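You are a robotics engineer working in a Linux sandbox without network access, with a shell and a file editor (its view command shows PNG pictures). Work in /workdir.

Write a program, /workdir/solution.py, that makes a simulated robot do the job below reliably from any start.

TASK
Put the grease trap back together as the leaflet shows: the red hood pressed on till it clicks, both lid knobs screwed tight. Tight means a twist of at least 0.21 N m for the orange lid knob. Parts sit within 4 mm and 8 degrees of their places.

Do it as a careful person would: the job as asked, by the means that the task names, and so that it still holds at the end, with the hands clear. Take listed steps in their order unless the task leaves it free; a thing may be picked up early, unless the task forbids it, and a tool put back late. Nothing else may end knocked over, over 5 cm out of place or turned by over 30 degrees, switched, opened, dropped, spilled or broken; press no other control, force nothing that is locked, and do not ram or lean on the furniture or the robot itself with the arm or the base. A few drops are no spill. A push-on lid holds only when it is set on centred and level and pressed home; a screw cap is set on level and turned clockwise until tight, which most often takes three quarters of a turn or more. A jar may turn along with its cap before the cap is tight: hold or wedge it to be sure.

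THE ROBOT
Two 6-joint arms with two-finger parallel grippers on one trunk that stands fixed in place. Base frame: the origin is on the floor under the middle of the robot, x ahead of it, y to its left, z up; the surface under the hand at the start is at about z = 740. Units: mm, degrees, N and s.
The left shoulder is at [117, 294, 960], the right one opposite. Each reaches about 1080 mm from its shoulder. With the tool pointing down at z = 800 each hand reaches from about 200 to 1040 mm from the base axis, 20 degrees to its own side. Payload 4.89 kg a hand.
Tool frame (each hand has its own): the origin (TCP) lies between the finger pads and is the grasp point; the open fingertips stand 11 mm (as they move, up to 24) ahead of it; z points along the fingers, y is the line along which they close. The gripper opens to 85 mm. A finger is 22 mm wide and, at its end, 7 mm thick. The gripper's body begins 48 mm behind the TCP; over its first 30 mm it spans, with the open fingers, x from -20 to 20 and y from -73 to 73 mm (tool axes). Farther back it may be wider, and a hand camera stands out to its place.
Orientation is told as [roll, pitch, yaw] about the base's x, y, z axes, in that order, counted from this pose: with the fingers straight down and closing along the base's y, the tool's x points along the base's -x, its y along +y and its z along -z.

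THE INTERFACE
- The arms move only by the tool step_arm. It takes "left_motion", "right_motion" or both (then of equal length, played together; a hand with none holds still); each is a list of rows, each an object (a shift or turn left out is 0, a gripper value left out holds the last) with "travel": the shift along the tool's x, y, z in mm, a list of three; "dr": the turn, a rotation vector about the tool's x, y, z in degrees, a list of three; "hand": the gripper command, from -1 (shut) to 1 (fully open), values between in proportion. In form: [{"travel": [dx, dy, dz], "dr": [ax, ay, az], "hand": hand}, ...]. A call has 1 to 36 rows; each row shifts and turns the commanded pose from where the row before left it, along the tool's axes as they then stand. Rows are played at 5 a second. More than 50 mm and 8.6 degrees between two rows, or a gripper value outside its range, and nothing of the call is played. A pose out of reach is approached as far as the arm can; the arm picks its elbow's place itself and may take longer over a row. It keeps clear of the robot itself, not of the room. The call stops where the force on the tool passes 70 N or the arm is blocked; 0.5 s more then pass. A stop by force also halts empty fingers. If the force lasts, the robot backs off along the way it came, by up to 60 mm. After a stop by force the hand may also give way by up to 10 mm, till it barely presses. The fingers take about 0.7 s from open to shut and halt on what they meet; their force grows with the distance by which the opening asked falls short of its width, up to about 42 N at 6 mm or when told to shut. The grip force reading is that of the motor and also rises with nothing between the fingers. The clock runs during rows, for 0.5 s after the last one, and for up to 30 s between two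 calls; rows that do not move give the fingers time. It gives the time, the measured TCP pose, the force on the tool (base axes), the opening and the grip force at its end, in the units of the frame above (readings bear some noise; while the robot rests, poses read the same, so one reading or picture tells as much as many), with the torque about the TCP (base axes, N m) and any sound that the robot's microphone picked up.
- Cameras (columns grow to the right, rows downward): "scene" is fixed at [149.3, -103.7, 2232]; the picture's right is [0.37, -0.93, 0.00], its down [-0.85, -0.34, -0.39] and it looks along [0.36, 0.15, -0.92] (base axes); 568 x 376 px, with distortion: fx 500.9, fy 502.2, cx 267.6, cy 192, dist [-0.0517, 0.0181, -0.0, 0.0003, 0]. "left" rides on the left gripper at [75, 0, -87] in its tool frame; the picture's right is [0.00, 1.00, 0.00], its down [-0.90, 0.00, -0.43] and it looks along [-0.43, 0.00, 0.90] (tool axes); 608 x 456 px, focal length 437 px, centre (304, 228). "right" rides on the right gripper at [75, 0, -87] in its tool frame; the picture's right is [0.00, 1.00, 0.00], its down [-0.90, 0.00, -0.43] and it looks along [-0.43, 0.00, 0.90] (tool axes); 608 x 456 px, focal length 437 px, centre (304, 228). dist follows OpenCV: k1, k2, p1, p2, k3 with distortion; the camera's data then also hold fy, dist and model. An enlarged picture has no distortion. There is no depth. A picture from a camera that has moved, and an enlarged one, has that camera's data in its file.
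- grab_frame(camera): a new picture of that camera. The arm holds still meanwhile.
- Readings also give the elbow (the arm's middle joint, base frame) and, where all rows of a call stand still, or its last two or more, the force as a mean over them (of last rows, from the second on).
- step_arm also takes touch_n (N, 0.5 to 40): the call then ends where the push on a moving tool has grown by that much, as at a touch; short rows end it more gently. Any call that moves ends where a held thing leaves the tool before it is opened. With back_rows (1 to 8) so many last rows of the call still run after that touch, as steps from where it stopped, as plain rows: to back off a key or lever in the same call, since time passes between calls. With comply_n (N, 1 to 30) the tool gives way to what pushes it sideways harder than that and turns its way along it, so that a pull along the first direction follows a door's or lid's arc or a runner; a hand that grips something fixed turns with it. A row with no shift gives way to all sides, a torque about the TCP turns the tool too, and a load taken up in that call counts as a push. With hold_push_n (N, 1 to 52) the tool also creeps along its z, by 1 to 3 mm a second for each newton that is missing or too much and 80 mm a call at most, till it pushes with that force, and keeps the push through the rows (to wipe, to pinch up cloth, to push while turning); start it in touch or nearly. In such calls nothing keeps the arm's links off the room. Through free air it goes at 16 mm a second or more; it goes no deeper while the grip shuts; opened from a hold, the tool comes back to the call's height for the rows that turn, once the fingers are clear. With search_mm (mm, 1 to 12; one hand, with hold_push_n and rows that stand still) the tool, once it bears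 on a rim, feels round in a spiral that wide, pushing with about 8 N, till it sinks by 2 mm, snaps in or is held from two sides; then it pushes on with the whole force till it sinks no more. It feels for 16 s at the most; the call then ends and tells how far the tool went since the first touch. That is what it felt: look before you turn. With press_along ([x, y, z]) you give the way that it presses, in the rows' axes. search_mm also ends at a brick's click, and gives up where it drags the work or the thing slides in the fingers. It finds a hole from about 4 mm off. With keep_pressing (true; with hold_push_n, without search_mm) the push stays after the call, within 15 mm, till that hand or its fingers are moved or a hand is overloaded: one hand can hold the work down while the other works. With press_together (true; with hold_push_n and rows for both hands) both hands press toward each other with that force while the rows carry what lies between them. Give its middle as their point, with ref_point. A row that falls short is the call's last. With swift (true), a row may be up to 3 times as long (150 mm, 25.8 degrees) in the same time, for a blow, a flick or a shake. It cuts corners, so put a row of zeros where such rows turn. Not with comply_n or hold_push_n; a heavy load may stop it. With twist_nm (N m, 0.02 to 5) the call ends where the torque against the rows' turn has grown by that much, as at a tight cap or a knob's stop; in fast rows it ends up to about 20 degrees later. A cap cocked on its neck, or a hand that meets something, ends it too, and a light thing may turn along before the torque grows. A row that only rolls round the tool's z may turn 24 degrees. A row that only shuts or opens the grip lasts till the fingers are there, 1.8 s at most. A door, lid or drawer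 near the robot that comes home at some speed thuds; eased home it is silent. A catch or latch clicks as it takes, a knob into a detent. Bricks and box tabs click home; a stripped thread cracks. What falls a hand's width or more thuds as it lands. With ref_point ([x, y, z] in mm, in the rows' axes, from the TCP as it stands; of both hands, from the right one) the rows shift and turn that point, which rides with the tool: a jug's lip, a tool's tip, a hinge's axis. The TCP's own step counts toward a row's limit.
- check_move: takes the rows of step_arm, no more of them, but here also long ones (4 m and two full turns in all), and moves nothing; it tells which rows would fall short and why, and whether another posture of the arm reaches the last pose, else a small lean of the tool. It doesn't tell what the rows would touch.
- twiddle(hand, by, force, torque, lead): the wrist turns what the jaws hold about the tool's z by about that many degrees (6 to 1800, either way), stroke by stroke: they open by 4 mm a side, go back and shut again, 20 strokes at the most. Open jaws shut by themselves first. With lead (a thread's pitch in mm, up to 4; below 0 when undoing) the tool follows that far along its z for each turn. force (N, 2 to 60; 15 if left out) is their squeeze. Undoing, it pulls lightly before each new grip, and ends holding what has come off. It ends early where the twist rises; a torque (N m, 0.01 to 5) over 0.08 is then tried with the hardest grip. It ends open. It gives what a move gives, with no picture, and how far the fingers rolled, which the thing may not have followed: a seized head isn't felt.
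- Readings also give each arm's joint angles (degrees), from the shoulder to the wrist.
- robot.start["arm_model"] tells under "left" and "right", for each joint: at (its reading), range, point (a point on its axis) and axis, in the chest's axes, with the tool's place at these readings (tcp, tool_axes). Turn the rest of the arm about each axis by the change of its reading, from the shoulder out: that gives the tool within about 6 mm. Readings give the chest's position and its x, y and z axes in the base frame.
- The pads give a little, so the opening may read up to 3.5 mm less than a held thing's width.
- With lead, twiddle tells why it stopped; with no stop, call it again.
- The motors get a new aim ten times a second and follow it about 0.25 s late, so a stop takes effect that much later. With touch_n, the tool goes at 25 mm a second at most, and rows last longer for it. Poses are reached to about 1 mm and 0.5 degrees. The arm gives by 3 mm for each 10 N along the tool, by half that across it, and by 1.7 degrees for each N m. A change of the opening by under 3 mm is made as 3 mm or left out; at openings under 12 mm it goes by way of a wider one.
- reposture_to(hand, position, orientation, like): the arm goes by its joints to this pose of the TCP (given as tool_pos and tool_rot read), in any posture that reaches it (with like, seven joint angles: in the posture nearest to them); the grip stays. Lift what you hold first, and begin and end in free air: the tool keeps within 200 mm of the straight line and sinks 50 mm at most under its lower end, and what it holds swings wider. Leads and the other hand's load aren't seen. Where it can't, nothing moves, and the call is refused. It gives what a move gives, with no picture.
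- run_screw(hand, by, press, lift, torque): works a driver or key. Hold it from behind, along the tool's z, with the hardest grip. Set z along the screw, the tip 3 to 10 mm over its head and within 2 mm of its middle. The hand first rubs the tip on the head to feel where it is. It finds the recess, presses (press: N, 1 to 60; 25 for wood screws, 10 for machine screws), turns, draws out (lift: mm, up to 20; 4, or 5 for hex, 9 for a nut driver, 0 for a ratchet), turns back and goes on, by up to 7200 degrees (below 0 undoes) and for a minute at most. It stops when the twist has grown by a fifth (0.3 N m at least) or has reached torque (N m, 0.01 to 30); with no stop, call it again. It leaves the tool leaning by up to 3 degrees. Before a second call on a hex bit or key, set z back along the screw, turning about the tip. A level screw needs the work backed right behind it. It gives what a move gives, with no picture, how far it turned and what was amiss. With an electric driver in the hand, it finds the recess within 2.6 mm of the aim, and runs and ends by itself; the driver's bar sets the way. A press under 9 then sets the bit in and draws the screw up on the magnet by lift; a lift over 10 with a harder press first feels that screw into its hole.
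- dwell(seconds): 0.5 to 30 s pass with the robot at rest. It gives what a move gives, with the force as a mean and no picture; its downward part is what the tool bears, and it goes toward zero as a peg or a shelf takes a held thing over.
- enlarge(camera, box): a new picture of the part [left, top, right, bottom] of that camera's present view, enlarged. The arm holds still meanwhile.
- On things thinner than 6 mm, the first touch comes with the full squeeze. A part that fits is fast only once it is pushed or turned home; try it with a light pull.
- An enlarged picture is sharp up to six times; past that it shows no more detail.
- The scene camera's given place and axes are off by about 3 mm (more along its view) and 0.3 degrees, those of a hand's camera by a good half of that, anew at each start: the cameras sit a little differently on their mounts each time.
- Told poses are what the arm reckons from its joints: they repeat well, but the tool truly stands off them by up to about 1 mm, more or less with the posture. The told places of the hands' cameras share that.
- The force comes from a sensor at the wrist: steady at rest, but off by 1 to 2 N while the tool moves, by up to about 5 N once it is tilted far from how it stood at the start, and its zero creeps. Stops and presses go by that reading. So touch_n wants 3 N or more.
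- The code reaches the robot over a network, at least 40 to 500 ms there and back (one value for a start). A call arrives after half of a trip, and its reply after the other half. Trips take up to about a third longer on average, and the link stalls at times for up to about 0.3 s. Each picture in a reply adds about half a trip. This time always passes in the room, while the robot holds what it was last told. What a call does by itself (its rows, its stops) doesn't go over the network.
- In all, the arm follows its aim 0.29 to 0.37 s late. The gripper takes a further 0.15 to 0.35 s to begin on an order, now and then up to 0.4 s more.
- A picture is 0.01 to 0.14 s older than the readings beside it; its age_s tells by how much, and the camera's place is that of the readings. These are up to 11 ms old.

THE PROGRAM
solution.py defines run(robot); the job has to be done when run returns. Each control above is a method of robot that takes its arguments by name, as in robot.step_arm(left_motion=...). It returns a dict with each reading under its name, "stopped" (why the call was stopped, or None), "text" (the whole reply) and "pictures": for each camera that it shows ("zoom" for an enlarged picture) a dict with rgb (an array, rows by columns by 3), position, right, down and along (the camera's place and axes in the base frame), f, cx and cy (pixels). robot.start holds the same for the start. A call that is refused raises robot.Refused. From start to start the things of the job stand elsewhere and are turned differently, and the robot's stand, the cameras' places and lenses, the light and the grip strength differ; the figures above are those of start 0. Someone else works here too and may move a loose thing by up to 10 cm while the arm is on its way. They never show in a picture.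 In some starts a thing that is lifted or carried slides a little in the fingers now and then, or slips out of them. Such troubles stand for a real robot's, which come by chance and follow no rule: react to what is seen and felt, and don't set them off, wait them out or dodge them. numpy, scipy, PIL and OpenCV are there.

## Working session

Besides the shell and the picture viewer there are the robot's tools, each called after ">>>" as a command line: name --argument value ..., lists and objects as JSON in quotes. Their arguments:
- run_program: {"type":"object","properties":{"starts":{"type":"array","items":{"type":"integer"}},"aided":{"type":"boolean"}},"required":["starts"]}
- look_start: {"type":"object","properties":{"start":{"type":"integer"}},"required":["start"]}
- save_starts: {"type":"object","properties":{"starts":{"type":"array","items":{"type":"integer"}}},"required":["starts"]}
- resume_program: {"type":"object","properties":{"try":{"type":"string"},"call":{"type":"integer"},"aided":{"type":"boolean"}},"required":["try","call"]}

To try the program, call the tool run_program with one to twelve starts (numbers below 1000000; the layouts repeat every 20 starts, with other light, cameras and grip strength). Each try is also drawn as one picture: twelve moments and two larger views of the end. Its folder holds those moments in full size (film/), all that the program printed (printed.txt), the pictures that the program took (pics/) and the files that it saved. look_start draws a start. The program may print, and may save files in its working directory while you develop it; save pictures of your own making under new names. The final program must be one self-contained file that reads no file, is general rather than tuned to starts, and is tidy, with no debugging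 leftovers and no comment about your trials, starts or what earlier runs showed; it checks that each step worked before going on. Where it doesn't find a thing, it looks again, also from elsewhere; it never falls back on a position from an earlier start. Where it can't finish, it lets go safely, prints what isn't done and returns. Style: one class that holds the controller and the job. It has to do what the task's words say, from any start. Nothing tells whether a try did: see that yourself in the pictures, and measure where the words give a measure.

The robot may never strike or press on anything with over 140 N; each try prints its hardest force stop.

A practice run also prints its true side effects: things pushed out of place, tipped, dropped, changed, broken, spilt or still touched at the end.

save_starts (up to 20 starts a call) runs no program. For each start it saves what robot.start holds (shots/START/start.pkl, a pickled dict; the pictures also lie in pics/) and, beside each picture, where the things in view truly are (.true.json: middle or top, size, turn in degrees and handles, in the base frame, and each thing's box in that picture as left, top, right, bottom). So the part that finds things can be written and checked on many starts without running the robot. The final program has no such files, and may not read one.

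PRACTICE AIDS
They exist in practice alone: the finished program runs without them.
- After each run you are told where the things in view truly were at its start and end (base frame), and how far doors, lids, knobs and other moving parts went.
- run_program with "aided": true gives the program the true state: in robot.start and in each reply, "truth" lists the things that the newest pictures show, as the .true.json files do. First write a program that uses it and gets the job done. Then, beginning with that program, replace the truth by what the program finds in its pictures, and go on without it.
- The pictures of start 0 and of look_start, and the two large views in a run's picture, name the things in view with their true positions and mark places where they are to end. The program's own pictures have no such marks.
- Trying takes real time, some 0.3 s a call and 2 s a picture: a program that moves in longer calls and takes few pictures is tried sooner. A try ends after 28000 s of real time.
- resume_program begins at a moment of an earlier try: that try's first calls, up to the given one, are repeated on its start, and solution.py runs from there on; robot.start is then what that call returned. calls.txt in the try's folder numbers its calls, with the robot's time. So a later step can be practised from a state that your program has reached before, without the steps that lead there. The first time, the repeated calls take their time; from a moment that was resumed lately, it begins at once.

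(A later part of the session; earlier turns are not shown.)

```bash
cd /workdir && sed -n 300,600p src/d_job.py
```

```text
    def cost_of(self, hand, item, pose, grasp, opening, needed_rise):
        """How awkward it is to have the hand on a part at that pose."""
        cost = effort(hand, pose @ grasp, needed_rise, CLEAR_HEIGHT - pose[2, 3])
        if cost == np.inf:
            return cost
        room = clearance(apply(pose @ grasp, hand_points(opening)), self.obstacles(item))
        return cost + max(0.0, 14 - room) / 3 + 20 * (room < 1)

    def best_turn(self, hand, item, pose, *how):
        """The cost and the turn of the best way round to have the hand on a part at that pose."""
        return min((self.cost_of(hand, item, pose @ upright(yaw=turn), *how), turn)
                   for turn in range(0, 360, 10 if item.thing.is_round else 180))

    def plan(self, item):
        """Chooses the hand, its lean and which way round it takes and sets the part."""
        thing, options = item.thing, []
        for hand, lean, seat in itertools.product(HANDS, range(0, 31, 6), self.free_seats(thing)):
            grasp = grasp_of(thing, lean)
            take_cost, take_turn = self.best_turn(hand, item, item.pose, grasp, thing.width + thing.margin, 40)
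            set_cost, set_turn = self.best_turn(hand, item, self.trap.pose @ seat, grasp, thing.width + LET_GO,
                                                hover_height(thing))
            change_cost = 0.5 * (hand in self.parked) + 0.5 * (hand not in self.camera_shift)
            options.append(SimpleNamespace(
                cost=take_cost + set_cost + change_cost + lean / 4, item=item, thing=thing, hand=hand, grasp=grasp,
                source=item.pose @ upright(yaw=take_turn), seat=seat, target=seat @ upright(yaw=set_turn)))
        return cheapest(options)

    # ------------------------------------------------------------ taking and setting

    def place(self, item):
        """Takes a part from the table and sets it on its seat."""
        for lost in (self.trap, item):
            if lost.is_lost:
                self.search(lost)
        plan = self.plan(item)
        if plan.hand not in self.camera_shift:
            self.calibrate(plan.hand)
        if item.thing is LID:  # Once it is held, the lid hides the trap.
            self.travel(plan.hand, viewpoint(plan.hand, self.trap.pose, 390), OPEN)
            if not self.sight_trap(self.look(plan.hand)):
                self.lose(self.trap)
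        self.take(plan)
        self.insert(plan)
        self.let_go(plan)
        if not self.sits(plan.hand, item, plan.seat):
            self.lose(item)
        item.seat = plan.seat
        return plan

    def take(self, plan):
        """Comes down on a part, looking twice on the way whether it is still there, and grips it."""
        hand, thing = plan.hand, plan.thing
        over = thing.top - thing.tips + 12
        grip = plan.source @ plan.grasp
        self.travel(hand, raised(grip, max(over + 30, CLEAR_HEIGHT + 25 - grip[2, 3])), OPEN)
        self.sight_source(plan)
        self.descend(hand, between(self.aim[hand], raised(plan.source @ plan.grasp, over), 5), thing.width + thing.margin)
        self.sight_source(plan)
        grip = plan.source @ plan.grasp
        self.follow(hand, arrival(self.aim[hand], raised(grip, over - 4)))
        self.descend(hand, between(self.aim[hand], grip, 4))
        self.set_opening(hand, SHUT)
        self.carrying = plan
        if self.width(hand) < 2:
            plan.item.empty.append(plan.source)
        if not self.is_gripping(plan):
            self.lose(plan.item)
        view = self.look(hand)
        plan.taken_at, plan.held = view.tool, centred(inv(view.tool) @ plan.source)
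        plan.seen = inv(view.tool) @ fit(thing, view.tool @ plan.held, [view], IN_HAND, (5, 3, 2)).pose

    def sight_source(self, plan):
        found = self.candidates(self.look(plan.hand), plan.item, plan.source)
        if found:
            plan.item.pose = found[0][1]
        if not found or apart(plan.item.pose, plan.source) > 12:
            self.lose(plan.item)
        plan.source = nearest_way(plan.item.pose, plan.source, plan.thing.is_round)

    def descend(self, hand, path, opening=None):
        if self.follow(hand, path, opening, touch_n=6):
            raise Trouble(f"the {hand} hand met something on its way down")

    def tool_at_seat(self, plan):
        return self.trap.pose @ plan.target @ inv(plan.held)

    def short_of_seat(self, plan):
        return (self.tool(plan.hand) - self.tool_at_seat(plan))[2, 3]

    def line_up(self, plan):
        """Measures the held part and the trap from high over the seat."""
        goal = self.tool_at_seat(plan)
        self.travel(plan.hand, raised(goal, max(CLEAR_HEIGHT + plan.grasp[2, 3], TABLE + 270) - goal[2, 3]))
        view = self.look(plan.hand)
        self.sight_held(view, plan)
        if plan.thing is not LID:
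            hide(view, [apply(view.tool @ plan.held, corners(solid + [[-2], [2]])) for solid in plan.thing.solids])
            if not self.sight_trap(view):
                self.lose(self.trap)
        if plan.thing is KNOB:
            self.sight_stud(view, plan.seat)

    def way_in(self, plan, nudge):
        """The tool's path from over the seat to just past it: slow where the part enters and where it lands."""
        hand, thing = plan.hand, plan.thing
        seat = rigid((self.trap.pose @ plan.seat)[:3, :2] @ nudge) @ self.trap.pose @ plan.target
        entry, side = thing.entry - plan.seat[2, 3], 0

        def tool_at(height, shift=0.0, slant=0.0):
            return seat @ rigid((side * shift, 0, height), (0, side * slant, 0)) @ inv(plan.held)

        if thing is BAFFLE or thing is WEIR:  # One corner goes in first and then slides down its wall.
            side = -np.sign(seat[:3, 0] @ (seat[:3, 3] - shoulder(hand)))
            stations = [(tool_at(entry + 12, -3, 3), 0), (tool_at(entry, -3, 3), 2), (tool_at(entry, 0.6, 3), 1.2),
                        (tool_at(entry - 6, 0.6, 3), 1.2), (tool_at(entry - 14), 1.2)]
        else:
            stations = [(tool_at(hover_height(thing)), 0), (tool_at(entry + 4), 5), (tool_at(max(entry - 9, 4)), 1.2)]
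        path = [stations[0][0]]
        for pose, step in stations[1:] + [(tool_at(4), 5), (tool_at(-7), 1.2)]:
            path += between(path[-1], pose, step, 0.5)
        return path

    def insert(self, plan):
        """Lowers the held part till it rests on its seat; if it catches, tries again a little aside."""
        hand, thing = plan.hand, plan.thing
        for nudge in NUDGES:
            self.line_up(plan)
            path = self.way_in(plan, nudge)
            self.follow(hand, arrival(self.aim[hand], path[0]))
            self.follow(hand, path[1:], touch_n=4)
            if self.short_of_seat(plan) > 2.5:
                self.sight_held(self.look(hand), plan)
            for feeling in ({}, {"search_mm": 3}):
                if thing.is_round and self.short_of_seat(plan) > 2.5:
                    self.push_down(hand, 10, **feeling)
            if -6 < self.short_of_seat(plan) < 3.5:
                plan.rest = self.tool(hand) @ plan.held
                return
        raise Trouble(f"the {thing.name} does not go onto its seat")

    def let_go(self, plan):
        self.carrying = None
        self.set_opening(plan.hand, plan.thing.width + LET_GO)
        self.track(plan.hand)
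        self.move(plan.hand, within_reach(plan.hand, raised(self.aim[plan.hand], plan.thing.top - plan.thing.tips + 10)), 10)

    def put_back(self):
        """Sets a held part down where it was taken; a hand that has lost it just opens."""
        plan = self.carrying
        if plan and self.is_gripping(plan):
            with suppress(Trouble):
                self.travel(plan.hand, raised(plan.taken_at, 45))
                self.move(plan.hand, raised(plan.taken_at, -3), 3, touch_n=4)
        if plan:
            with suppress(Trouble):
                self.let_go(plan)

    # ------------------------------------------------------------ fallen parts

    def stand_up(self, item):
        """Looks whether a part has fallen over near its place, and rights it; tells whether it now stands."""
        if item.thing.name not in LYING:
            return False
        fallen = new_item(LYING[item.thing.name])
        if not self.inspect(fallen, item.pose):
            return False
        print(f"The {item.thing.name} has fallen over.")
        self.set_upright(self.plan_righting(item, fallen))
        if not self.inspect(item, item.pose):
            self.lose(item)
        return True

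    def plan_righting(self, item, fallen):
        """Chooses the hand and the hold by which a fallen part is stood back on its place."""
        thing, options = fallen.thing, []
        body = thing.solids[0]
        nearly_upright = upright(yaw=90) @ rigid((body[1, 2] / 2, 0, 0), (0, -75, 0)) @ rigid((-body[0, 0], 0, 0))
        for hand, grasp in itertools.product(HANDS, thing.grasps):
            take_cost = self.cost_of(hand, item, fallen.pose, grasp, thing.width + 24, 70)
            set_cost, turn = self.best_turn(hand, item, item.pose, nearly_upright @ grasp, thing.width + 24, 70)
            options.append(SimpleNamespace(
                cost=take_cost + set_cost, thing=thing, hand=hand, grasp=grasp, taken_at=fallen.pose @ grasp,
                set_at=item.pose @ upright(yaw=turn) @ nearly_upright @ grasp))
        return cheapest(options)

    def set_upright(self, plan):
        """Takes a fallen part with the hand leaning one way, and sets it down with the hand leaning the other way."""
        hand, opening, back = plan.hand, plan.thing.width + 24, rigid((0, 0, -70))
        self.travel(hand, plan.taken_at @ back, opening)
        self.descend(hand, between(self.aim[hand], plan.taken_at, 4))
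        self.set_opening(hand, SHUT)
        self.carrying = plan
        self.travel(hand, raised(plan.set_at, 30))
        self.move(hand, plan.set_at, 3, touch_n=4)
        self.carrying = None
        self.set_opening(hand, opening)
        self.move(hand, plan.set_at @ back, 8)

    # ------------------------------------------------------------ pressing and screwing

    def press_hood(self, plan):
        """Presses on the middle of the hood with the shut fingers till it clicks."""
        hand, lean = plan.hand, lean_of(plan.grasp)
        fingertips = rigid((FINGER_HALF_WIDTH * (lean > 1), 0, fingertip(SHUT)))
        on_top = raised(self.trap.pose @ plan.target, HOOD.top) @ pointing_down(lean=lean) @ inv(fingertips)
        self.travel(hand, raised(on_top, 35), SHUT)
        self.move(hand, raised(on_top, -4), 2.5, touch_n=4)
        for force in (28, 38, 48):
            self.push_down(hand, force)
            if self.clicked:
                break
        self.move(hand, raised(on_top, 30), 10)
        if not self.clicked:
            raise Trouble("the hood did not click")

    def screw_knob(self, plan):
        """Turns a knob clockwise, stroke by stroke, till it is tight."""
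        hand, lid_top = plan.hand, self.trap.pose[2, 3] + LID_TOP
        knob = upright(plan.rest[:3, 3], yaw_of(self.trap.pose @ plan.target))

        def tool_at(turn, sink=0.0):
            return raised(knob, -min(sink, max(0.0, knob[2, 3] - lid_top))) @ upright(yaw=turn) @ plan.grasp

        first, last = self.stroke_ends(plan, tool_at)
        self.travel(hand, raised(tool_at(first), 25), KNOB.width + LET_GO)
        self.descend(hand, between(self.aim[hand], tool_at(first), 4))
        for _ in range(4 + 2000 // (first - last + 8)):
            self.set_opening(hand, SHUT)
            if not self.is_gripping(plan):
                raise Trouble("the fingers did not close on the lid knob")
            end = self.stroke(hand, knob, lambda turn: tool_at(turn, THREAD_PITCH * (first - turn) / 360), first, last)
            knob = tool_at(0, THREAD_PITCH * (first - end) / 360) @ inv(plan.grasp)
            loaded = self.twist(hand, knob)
            self.set_opening(hand, KNOB.width + LET_GO)
            if loaded - self.twist(hand, knob) > TWIST_NEEDED:
                break
            self.follow(hand, [tool_at(turn) for turn in np.linspace(end, first, int((first - end) / 7.5) + 2)])
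        else:
            raise Trouble("the lid knob does not get tight")
        self.let_go(plan)
        if not self.sits(hand, plan.item, rigid((*plan.seat[:2, 3], LID_TOP))):
            raise Trouble("the lid knob is not down on the lid")

    def stroke_ends(self, plan, tool_at):
        """The turns, counter-clockwise and clockwise, between which the hand can hold the knob."""
        points, around = hand_points(KNOB.width + LET_GO), self.obstacles(plan.item)

        def is_free(turn):
            tool = tool_at(turn)
            return effort(plan.hand, tool, 25, 25) < np.inf and clearance(apply(tool, points), around) > 1

        return [way * 8 * len(list(itertools.takewhile(is_free, range(way * 8, way * 360, way * 8))))
                for way in (1, -1)]

    def stroke(self, hand, knob, tool_at, first, last):
        """Turns briskly till the knob resists, then in small steps while the twist grows; gives the turn reached."""
        if not self.follow(hand, [tool_at(turn) for turn in range(first - 8, last - 1, -8)], twist_nm=0.1):
            return last
        middle = (first + last) / 2
        turn, twists = middle + wrap(yaw_of(self.aim[hand]) - yaw_of(knob) - middle), [-np.inf] * 7
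        while turn - 4 >= last:
            turn -= 4
            self.follow(hand, [tool_at(turn)])
            twists.append(self.twist(hand, knob))
            if twists[-1] > TWIST_AIMED or twists[-1] < twists[-8] + 0.03:
                break
        return turn

    def twist(self, hand, knob):
        """The torque on the hand about the knob's axis."""
        lever = (self.tool(hand) - knob)[:3, 3] / 1000
        return self.readings[f"{hand}_wrist_torque"][2] + np.cross(lever, self.readings[f"{hand}_force"])[2]


def run(robot):
    GreaseTrapJob(robot).run()
```

```bash
cd /workdir && cat src/z_dev.py tmp/x_resume.py tmp/x_base.py tmp/x_drop.py tmp/dev.py tmp/q20.py tmp/cases.py tmp/ed.py tmp/sum.sh
```

```text
import pickle, time, traceback
TN={'trap':'steel grease trap','standpipe':'white standpipe','hood':'red pipe hood','blue baffle':'blue baffle','yellow weir plate':'yellow weir plate','basket':'green strainer basket','lid':'grey trap lid','lid knob':'orange lid knob'}
np.set_printoptions(suppress=True,precision=1,linewidth=200)
_print=print
def log(*a): _print(*a,file=open('log.txt','a'))
def print(*a): log('PRINT',*a); _print(*a)
def six(T): return np.r_[T[:3,3],turn_of(T)]
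class Spy:
    def __init__(s,r): s.r=r; s.start=r.start; s.Refused=r.Refused; s.n=0; s.truth=None
    def __getattr__(s,k):
        def f(**a):
            s.n+=1; o=getattr(s.r,k)(**a); s.truth=o.get('truth') or s.truth
            if k not in('grab_frame','enlarge'):
                h='left' if 'left_motion' in a or a.get('hand')=='left' else 'right'
                ex=[l[:90] for l in o['text'].split('\n') if not l.startswith(('left','right','time','chest'))]
                log('   #%d'%s.n,o['time_s'],h[0],len(a.get(h+'_motion',[])),{x:y for x,y in a.items() if 'motion' not in x and x not in('press_along','ref_point')},o[h+'_tool_pos'],o[h+'_tool_rot'],'F',o[h+'_force'],o[h+'_wrist_torque'],'w',o[h+'_grip_width'],*ex)
            return o
        return f
class Dev(GreaseTrapJob):
    nv=0; tag=''
    def look(s,hand):
        v=super().look(hand); s.nv+=1
        log('   view',s.nv,s.tag,hand)
        return v
    def true(s,name,near):
        T=s.robot.truth or []
        if isinstance(T,dict): T=T.get('things',[])
        T=[t for t in T if t['name']==TN[name]]
        if not T: return None
        t=min(T,key=lambda t:norm(np.array(t['centre'][:2])-near[:2,3])); return (t['centre'],t['yaw'],t['tilt'],t['foot_top_z'])
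    def survey(s):
        super().survey()
        for it in [s.trap]+s.items: log('survey',it.thing.name,it.pose[:3,3],round(yaw_of(it.pose),1))
    def candidates(s,view,item,near=None):
        f=super().candidates(view,item,near)
        if f or near is not None: log('   cand',item.thing.name,[(round(float(a),2),*p[:2,3].round(1).tolist(),round(float(yaw_of(p)),1)) for a,p in f[:3]])
        return f
    def search(s,item): log('SEARCH',item.thing.name); super().search(item)
    def calibrate(s,hand):
        super().calibrate(hand); log('calib',hand,six(s.camera_shift[hand]).round(2).tolist(),s.trap.pose[:3,3],round(yaw_of(s.trap.pose),2))
    def sight_trap(s,view):
        th,off=s.landmark(); r=fit(th,s.trap.pose@off,[view],NEARLY_KNOWN); old=s.trap.pose
        ok=super().sight_trap(view); log('trap',round(r.support,2),s.trap.pose[:3,3],round(yaw_of(s.trap.pose),2),'change',six(inv(old)@s.trap.pose).round(2).tolist()); return ok
    def plan(s,item,*a):
        p=super().plan(item,*a); log('PLAN',item.thing.name,p.hand,'lean',round(lean_of(p.grasp)),'cost',round(p.cost,1),'yaws',round(yaw_of(p.source)),round(yaw_of(s.trap.pose@p.target))); return p
    def plan_righting(s,item,fallen):
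        p=super().plan_righting(item,fallen); log('RIGHTING',p.hand,round(p.cost,1),p.taken_at[:3,3],round(yaw_of(p.taken_at)),round(lean_of(p.taken_at)),p.set_at[:3,3],round(yaw_of(p.set_at)),round(lean_of(p.set_at))); return p
    def sight_held(s,view,plan):
        old=plan.held; super().sight_held(view,plan); r=fit(plan.item.thing,view.tool@plan.seen,[view],SLIDING,(2,))
        log('inhand',plan.thing.name,round(r.support,2),'slid',round((inv(old)@plan.held)[2,3],1),'believed',(view.tool@plan.held)[:3,3],s.true(plan.item.thing.name,view.tool))
    def put_back(s):
        if s.carrying:
            n=s.carrying.thing.name; s.robot.dwell(seconds=1); s.robot.grab_frame(camera='scene'); log('FELL',n,'from',s.carrying.taken_at[:3,3] if hasattr(s.carrying,'taken_at') else None,'tool',s.tool(s.carrying.hand)[:3,3],s.true(n,s.tool(s.carrying.hand)))
        super().put_back()
    def line_up(s,plan):
        if hasattr(plan,'lined'): log('RETRY',plan.thing.name,'short',round(s.short_of_seat(plan),1))
        plan.lined=1; super().line_up(plan)
    def push_down(s,hand,force,**o):
        if s.carrying: log('SPIRAL' if o else 'PUSH',s.carrying.thing.name,round(s.short_of_seat(s.carrying),1))
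        super().push_down(hand,force,**o)
    def insert(s,plan):
        super().insert(plan); log('inserted',plan.thing.name,round(s.short_of_seat(plan),1),'off',(s.tool(plan.hand)-s.tool_at_seat(plan))[:2,3])
    def sits(s,hand,item,seat):
        n=s.nv; r=super().sits(hand,item,seat); log('sits',item.thing.name,r,'looks',s.nv-n,s.true(item.thing.name,s.tool(hand))); return r
    def twist(s,hand,knob):
        t=super().twist(hand,knob); log('   twist',round(t,2)); s.tw=getattr(s,'tw',[])+[t]; return t
    def screw_knob(s,plan):
        super().screw_knob(plan); log('TIGHT',round(s.tw[-2],2),'after opening',round(s.tw[-1],2),'time',s.readings['time_s'])
class Rec(Dev):
    def look(s,hand):
        real=s.robot.r.grab_frame; box_={}
        g=Spy.__getattr__(s.robot,'grab_frame')
        def grab(**a): o=g(**a); box_['p']=o['pictures'][hand]; return o
        s.robot.grab_frame=grab
        v=super().look(hand); del s.robot.grab_frame
        st=[f.name for f in traceback.extract_stack()][-5:-1]
        p=box_['p']; h=s.carrying
        pickle.dump(dict(png=cv2.imencode('.png',p['rgb'])[1],f=p['f'],cx=p['cx'],cy=p['cy'],pose=v.pose,tool=v.tool,width=s.width(hand),hand=hand,stack=st,trap=s.trap.pose,
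            items=[(i.thing.name,i.pose,i.seat) for i in s.items],hold=h and (h.thing.name,getattr(h,'held',None),getattr(h,'source',None),getattr(h,'seen',None)),truth=s.robot.truth),open('v%03d.pkl'%s.nv,'wb'))
        return v
EXTRA=None
def run(robot):
    (EXTRA or Rec)(Spy(robot)).run()
class Res(Rec):
    """takes the state from a recorded view and goes on with the job"""
    def run(s):
        d=pickle.load(open(STATE,'rb')); s.trap.pose=d['trap']
        for it,(n,p,seat) in zip(s.items,d['items']): it.pose,it.seat=p,seat
        a,b=(i.pose for i in s.items if i.thing.foot); s.stand=upright((*(a+b)[:2,3]/2,TABLE),yaw_of(a))
        s.clicked=True
        for it in [i for i in s.items if i.seat is None][:COUNT]:
            it.is_lost=LOST; s.persist(s.place,it)
EXTRA=Res
class Exp(Rec):
    drop_at=None
    def things(s):
        T=s.robot.truth or s.robot.start['truth']; return T.get('things',T) if isinstance(T,dict) else T
    def from_truth(s):
        used=[]
        for it in [s.trap]+s.items:
            c=[t for t in s.things() if t['name']==TN[it.thing.name] and t['centre'] not in used]
            if not c: return False
            t=c[0]; used.append(t['centre'])
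            it.pose=upright((*t['centre'][:2],TABLE+it.thing.foot),t['yaw']+(90 if it.thing in (BAFFLE,WEIR,BASKET) else 0))
        a,b=(i.pose for i in s.items if i.thing.foot); s.stand=upright((*(a+b)[:2,3]/2,TABLE),yaw_of(a)); return True
    def follow(s,hand,path,opening=None,opening_row=0,**g):
        if s.drop_at is not None and s.carrying and len(path)>8:
            k=s.drop_at; s.drop_at=None; k=min(k,len(path)+1); s.dropped_row=(k,len(path))
            return super().follow(hand,path[:k+5],s.carrying.thing.width+8,min(k,len(path[:k+5])+1),**g)
        return super().follow(hand,path,opening,opening_row,**g)
    def where(s,it,not_these=()):
        c=[t for t in s.things() if t['name']==TN[it.thing.name] and all(norm(np.array(t['centre'][:2])-p[:2,3])>6 for p in not_these)]
        return c[0] if c else None
    def drop(s,it,row):
        p=s.plan(it); s.take(p); s.drop_at=row
        with suppress(Trouble): s.line_up(p)
        s.carrying=None; s.robot.dwell(seconds=1.5); n=s.robot.n; others=[o.pose for o in s.items if o is not it and o.thing is it.thing]
        at=s.tool(p.hand); s.robot.grab_frame(camera='scene'); t=s.where(it,others)
        if t is None:
            s.travel(p.hand,viewpoint(p.hand,at,330,60),OPEN); s.look(p.hand); t=s.where(it,others)
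        if t and t['centre'][2]>730:
            s.travel(p.hand,viewpoint(p.hand,rigid(t['centre']),310,20,0),OPEN); s.look(p.hand); t=s.where(it,others) or t
        log('DROPPED',it.thing.name,'call',n,'view',s.nv,'row',s.dropped_row,'lean',round(lean_of(p.grasp)),
            t and ('moved',round(norm(np.array(t['centre'][:2])-p.source[:2,3])),'intrap',apply(inv(s.trap.pose),t['centre']).round().astype(int).tolist(),'tilt',t['tilt']))
        return t
    def run(s):
        if not s.from_truth(): s.survey()
        s.rng=np.random.default_rng(int(s.trap.pose[0,3]*7)+SEED); JOB(s)
EXTRA=Exp
SEED=1
def JOB(s):
    for k in (6,0,1,3,2,4):
        it=s.items[k]
        for rep in range(3 if it.thing.is_round else 1):
            try: t=s.drop(it,int(s.rng.integers(2,17)))
            except Trouble as e: log('X',e); s.put_back(); break
            if not t or t['tilt']>2 or abs(t['foot_top_z'][0]-740)>1: break
            it.pose=upright((*t['centre'][:2],TABLE),0)
import sys,pickle,json,time
G={}
exec(open('src/a_shapes.py').read()+open('src/b_vision.py').read(),globals())
np.set_printoptions(suppress=True,linewidth=200)
TN={'trap':'steel grease trap','standpipe':'white standpipe','hood':'red pipe hood','blue baffle':'blue baffle','yellow weir plate':'yellow weir plate','basket':'green strainer basket','lid':'grey trap lid','lid knob':'orange lid knob'}
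def campose(p):
    T=np.eye(4); T[:3,:3]=np.array([p['right'],p['down'],p['along']]).T; T[:3,3]=p['position']; return T
def truth(i):
    a={}
    for h in('left','right','scene'):
        for t in json.load(open(f'shots/{i%20}/pics/000_{h}.true.json'))['things']: a[(t['name'],*t['centre'])]=t
    return list(a.values())
def draw(view,items=(),mask=True):
    im=view.image[:,:,::-1].astype(np.uint8).copy()
    if mask: cv2.drawContours(im,cv2.findContours(view.usable,cv2.RETR_LIST,cv2.CHAIN_APPROX_SIMPLE)[0],-1,(255,0,255),1)
    for th,pose in items:
        for u in project(view,apply(pose,visible_edges(view,th,pose)[:,:3])): cv2.circle(im,tuple((u*16).astype(int)),14,(255,255,0),-1,cv2.LINE_AA,4)
    return im
def mont(ims,cols,sc=1):
    ims=list(ims)
    while len(ims)%cols: ims.append(ims[0]*0)
    cv2.imwrite('tmp/m.png',cv2.resize(np.vstack([np.hstack(ims[i:i+cols]) for i in range(0,len(ims),cols)]),None,fx=sc,fy=sc,interpolation=cv2.INTER_AREA))
exec(open('src/c_arm.py').read(),globals())
import glob,os
THING={t.name:t for t in PARTS+(TRAP,)}
def loadv(f):
    d=SimpleNamespace(**pickle.load(open(f,'rb'))); d.file=f; d.rgb=cv2.imdecode(d.png,1)
    return d
def mk(d):
    v=make_view(dict(rgb=d.rgb,f=d.f,cx=d.cx,cy=d.cy),d.pose,[apply(d.tool,corners(b)) for b in finger_boxes(d.width)]); v.tool=d.tool; return v
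def views(pat,where=None):
    for f in sorted(glob.glob(pat+'/v[0-9]*.pkl')):
        d=loadv(f)
        if where is None or where in d.stack: yield d
def crop(v,pt,r=60,z=3,items=()):
    u=project(v,[pt])[0]; M=np.array([[z,0,z*(r-u[0])],[0,z,z*(r-u[1])]],float)
    im=cv2.warpAffine(v.image[:,:,::-1].astype(np.uint8),M,(2*r*z,2*r*z),flags=cv2.INTER_CUBIC)
    for th,pose in items:
        for q in project(v,apply(pose,visible_edges(v,th,pose)[:,:3])): cv2.circle(im,tuple(((M@[*q,1])*16).astype(int)),16,(255,0,255),-1,cv2.LINE_AA,4)
    return im
def show(v,th,pose,label='',z=1,r=None):
    e=visible_edges(v,th,pose); n,miss,found,ok=match_edges(v,pose,e,2)
    u=project(v,[apply(pose,[0,0,th.top*.7])])[0] if r else np.array([304,228.]); r=r or 228
    M=np.array([[z,0,z*(r-u[0])],[0,z,z*(r-u[1])]],float)
    im=cv2.warpAffine(v.image[:,:,::-1].astype(np.uint8),M,(int(2*r*z),)*2,flags=cv2.INTER_CUBIC)
    for q,a,k in zip(project(v,apply(pose,e[:,:3])),ok,found&(abs(miss)<1.2)):
        cv2.circle(im,tuple(((M@[*q,1])*16).astype(int)),24,(255,255,0) if a else (255,0,255) if k else (0,0,255),-1,cv2.LINE_AA,4)
    cv2.putText(im,label,(2,14),0,0.45,(0,255,255),1); return im
exec(open('tmp/dev.py').read()); exec(open('tmp/cases.py').read())
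ims=[]
for c in CASES:
    d,v,t=case(*c); th=c[2]; fl=t['foot_top_z'][0] if t['tilt']==0 else 744 if c[:2] in [x[:2] for x in (CASES[3],CASES[6],CASES[7])] else 746 if c==CASES[10] else 740; res=[]
    for k,w in enumerate([th]+[w for w in FALLEN if w.name==th.name]):
        t0=time.time(); f=find(v,w,fl,rigid(t['centre'])); 
        res.append((round(float(f[0][0]),2),k,round(float(norm(f[0][1][:2,3]-t['centre'][:2])),1),round(time.time()-t0,1),w,f[0][1]) if f else (0,k,0,0,w,None))
    print(c[:2],th.name,t['tilt'],[r[:4] for r in res]); b=res[0 if t['tilt']<10 else 1 if t['tilt']<120 else 2]
    if b[5] is not None: ims.append(show(v,b[4],b[5],'%d %.2f'%(b[1],b[0]),z=2.5,r=55))
mont(ims,4)
CASES=[('024_start17',8,PIPE),('024_start3',10,PIPE),('024_start7',24,PIPE),('024_start14',8,PIPE),('024_start12',19,HOOD),('024_start14',20,HOOD),('024_start3',14,HOOD),('024_start9',19,HOOD),('024_start7',28,HOOD),('024_start9',8,KNOB),('024_start12',8,KNOB),('024_start16',10,PIPE),('022_start12',4,PIPE),('022_start12',5,PIPE),('022_start12',6,PIPE),('022_start17',22,KNOB)]
def case(run,n,th):
    d=loadv('runs/%s/v%03d.pkl'%(run,n)); v=mk(d); T=d.truth; T=T.get('things',T) if isinstance(T,dict) else T
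    t=min([t for t in T if t['name']==TN[th.name]],key=lambda t:norm(np.array(t['centre'])[:2]-d.tool[:2,3])); return d,v,t
A,B,C,D,Z=['/workdir/src/'+x for x in('a_shapes.py','b_vision.py','c_arm.py','d_job.py','z_dev.py')]
def sub(f,a,b,n=1):
    s=open(f).read(); assert a in s,(f,a); open(f,'w').write(s.replace(a,b) if n==0 else s.replace(a,b,n))
def cut(f,a,b,new):
    s=open(f).read(); i=s.index(a); j=s.index(b,i+1) if b else len(s); open(f,'w').write(s[:i]+new+s[j:])
#!/bin/bash
for d in runs/$1_start*; do echo "== $d $(tail -1 $d/calls.txt | cut -c1-30)"; grep -E "^(FELL|PUSH|PRINT|RETRY|SPIRAL|SEARCH)|slid -?[1-9]|looks [23]|heard" $d/log.txt | grep -v "hold_push_n': 28.*snap" | cut -c1-${2:-150} | head -${3:-25}; done
```

```bash
cd /workdir && python3 tmp/q20.py && cat tmp/q21.py tmp/q22.py
```

```text
('024_start17', 8) standpipe 95 [(0.28, 0, 136.4, 0.0), (0.57, 1, 1.9, 0.2)]
('024_start3', 10) standpipe 95 [(0.09, 0, 53.0, 0.0), (0.26, 1, 3.3, 0.2)]
('024_start7', 24) standpipe 95 [(0.06, 0, 94.6, 0.0), (0.56, 1, 3.7, 0.2)]
('024_start14', 8) standpipe 95 [(0.48, 0, 76.2, 0.0), (0.59, 1, 2.1, 0.2)]
('024_start12', 19) hood 171 [(0.65, 0, 2.5, 0.0), (0.28, 1, 5.8, 0.1), (0.91, 2, 1.1, 0.0)]
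('024_start14', 20) hood 180 [(0.45, 0, 0.8, 0.0), (0.31, 1, 6.6, 0.1), (0.96, 2, 1.8, 0.0)]
('024_start3', 14) hood 95 [(0.26, 0, 7.9, 0.0), (0.4, 1, 0.6, 0.1), (0.17, 2, 5.4, 0.0)]
('024_start9', 19) hood 92 [(0, 0, 0, 0), (0.29, 1, 2.3, 0.1), (0, 2, 0, 0)]
('024_start7', 28) hood 0 [(0.84, 0, 3.2, 0.0), (0.33, 1, 20.2, 0.1), (0.59, 2, 4.9, 0.0)]
('024_start9', 8) lid knob 180 [(0.96, 0, 2.4, 0.0), (0.34, 1, 4.6, 0.0), (0.98, 2, 1.7, 0.0)]
('024_start12', 8) lid knob 90 [(0.25, 0, 5.5, 0.0), (0.3, 1, 3.5, 0.1), (0.21, 2, 6.2, 0.0)]
('024_start16', 10) standpipe 0 [(0.91, 0, 1.3, 0.0), (0.08, 1, 131.4, 0.2)]
('022_start12', 4) standpipe 95 [(0.2, 0, 34.5, 0.0), (0.46, 1, 10.7, 0.3)]
('022_start12', 5) standpipe 95 [(0.17, 0, 41.4, 0.0), (0.27, 1, 7.4, 0.3)]
('022_start12', 6) standpipe 95 [(0.16, 0, 218.4, 0.0), (0.29, 1, 5.8, 0.3)]
('022_start17', 22) lid knob 180 [(0.85, 0, 3.0, 0.0), (0.35, 1, 6.7, 0.1), (0.99, 2, 2.4, 0.0)]
exec(open('tmp/dev.py').read()); exec(open('src/d_job.py').read())
d=loadv('runs/020_start9/v004.pkl'); v=mk(d)
s,p=find(v,LYING['basket'],TABLE,upright((764,487,740)))[0]; print(s,p[:3,3],yaw_of(p))
j=GreaseTrapJob.__new__(GreaseTrapJob); j.trap,*j.items=[new_item(t) for t in (TRAP,*PARTS,KNOB)]; j.trap.pose=d.trap
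for it,(n,q,seat) in zip(j.items,d.items): it.pose,it.seat=q,seat
a,b=(i.pose for i in j.items if i.thing.foot); j.stand=upright((*(a+b)[:2,3]/2,TABLE),yaw_of(a))
f=new_item(LYING['basket']); f.pose=p
for g in f.thing.grasps: print([posture(h,p@g) for h in HANDS])
p=j.plan_righting(j.items[4],f); print(p.hand,round(p.cost,1),p.taken_at[:3,3],round(yaw_of(p.taken_at)),round(lean_of(p.taken_at)),p.set_at[:3,3],round(yaw_of(p.set_at)),round(lean_of(p.set_at)))
exec(open('tmp/dev.py').read())
from multiprocessing import Pool
import copy
cv2.setNumThreads(1)
def job(run):
    out=[]; ds=list(views(run))
    last=[d for d in ds if 'sight_source' in d.stack and d.items[4][2] is None and d.items[3][2] is not None]
    if not last: return []
    g=last[0].items[4][1]
    for d in ds:
        if d.file>=last[-1].file: break
        if d.hold: continue
        v=mk(d)
        if not lookup(v.usable,project(v,apply(g,corners(BASKET.solids[0])))).mean()>0.7: continue
        r=fit(BASKET,g,[v],STANDING,(5,3,2)); row=[r.support]
        for lv in (103,56):
            B=copy.copy(BASKET); B.level=lv
            f=[s for s,p in find(v,B,TABLE) if apart(p,g)<8 and abs(wrap(yaw_of(p)-yaw_of(g),180))<4]
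            row.append(max(f,default=0))
        out.append(row)
    return out
with Pool(8) as P: R=np.array(sum(P.map(job,glob.glob('runs/01[89]_start*')),[]))
print(len(R)); 
for k in range(3): print(k,[(t,int((R[:,k]>t).sum())) for t in (0.45,0.58,0.68)])
print([(t,int((R[:,1:].max(1)>t).sum())) for t in (0.45,0.58,0.68)])
```

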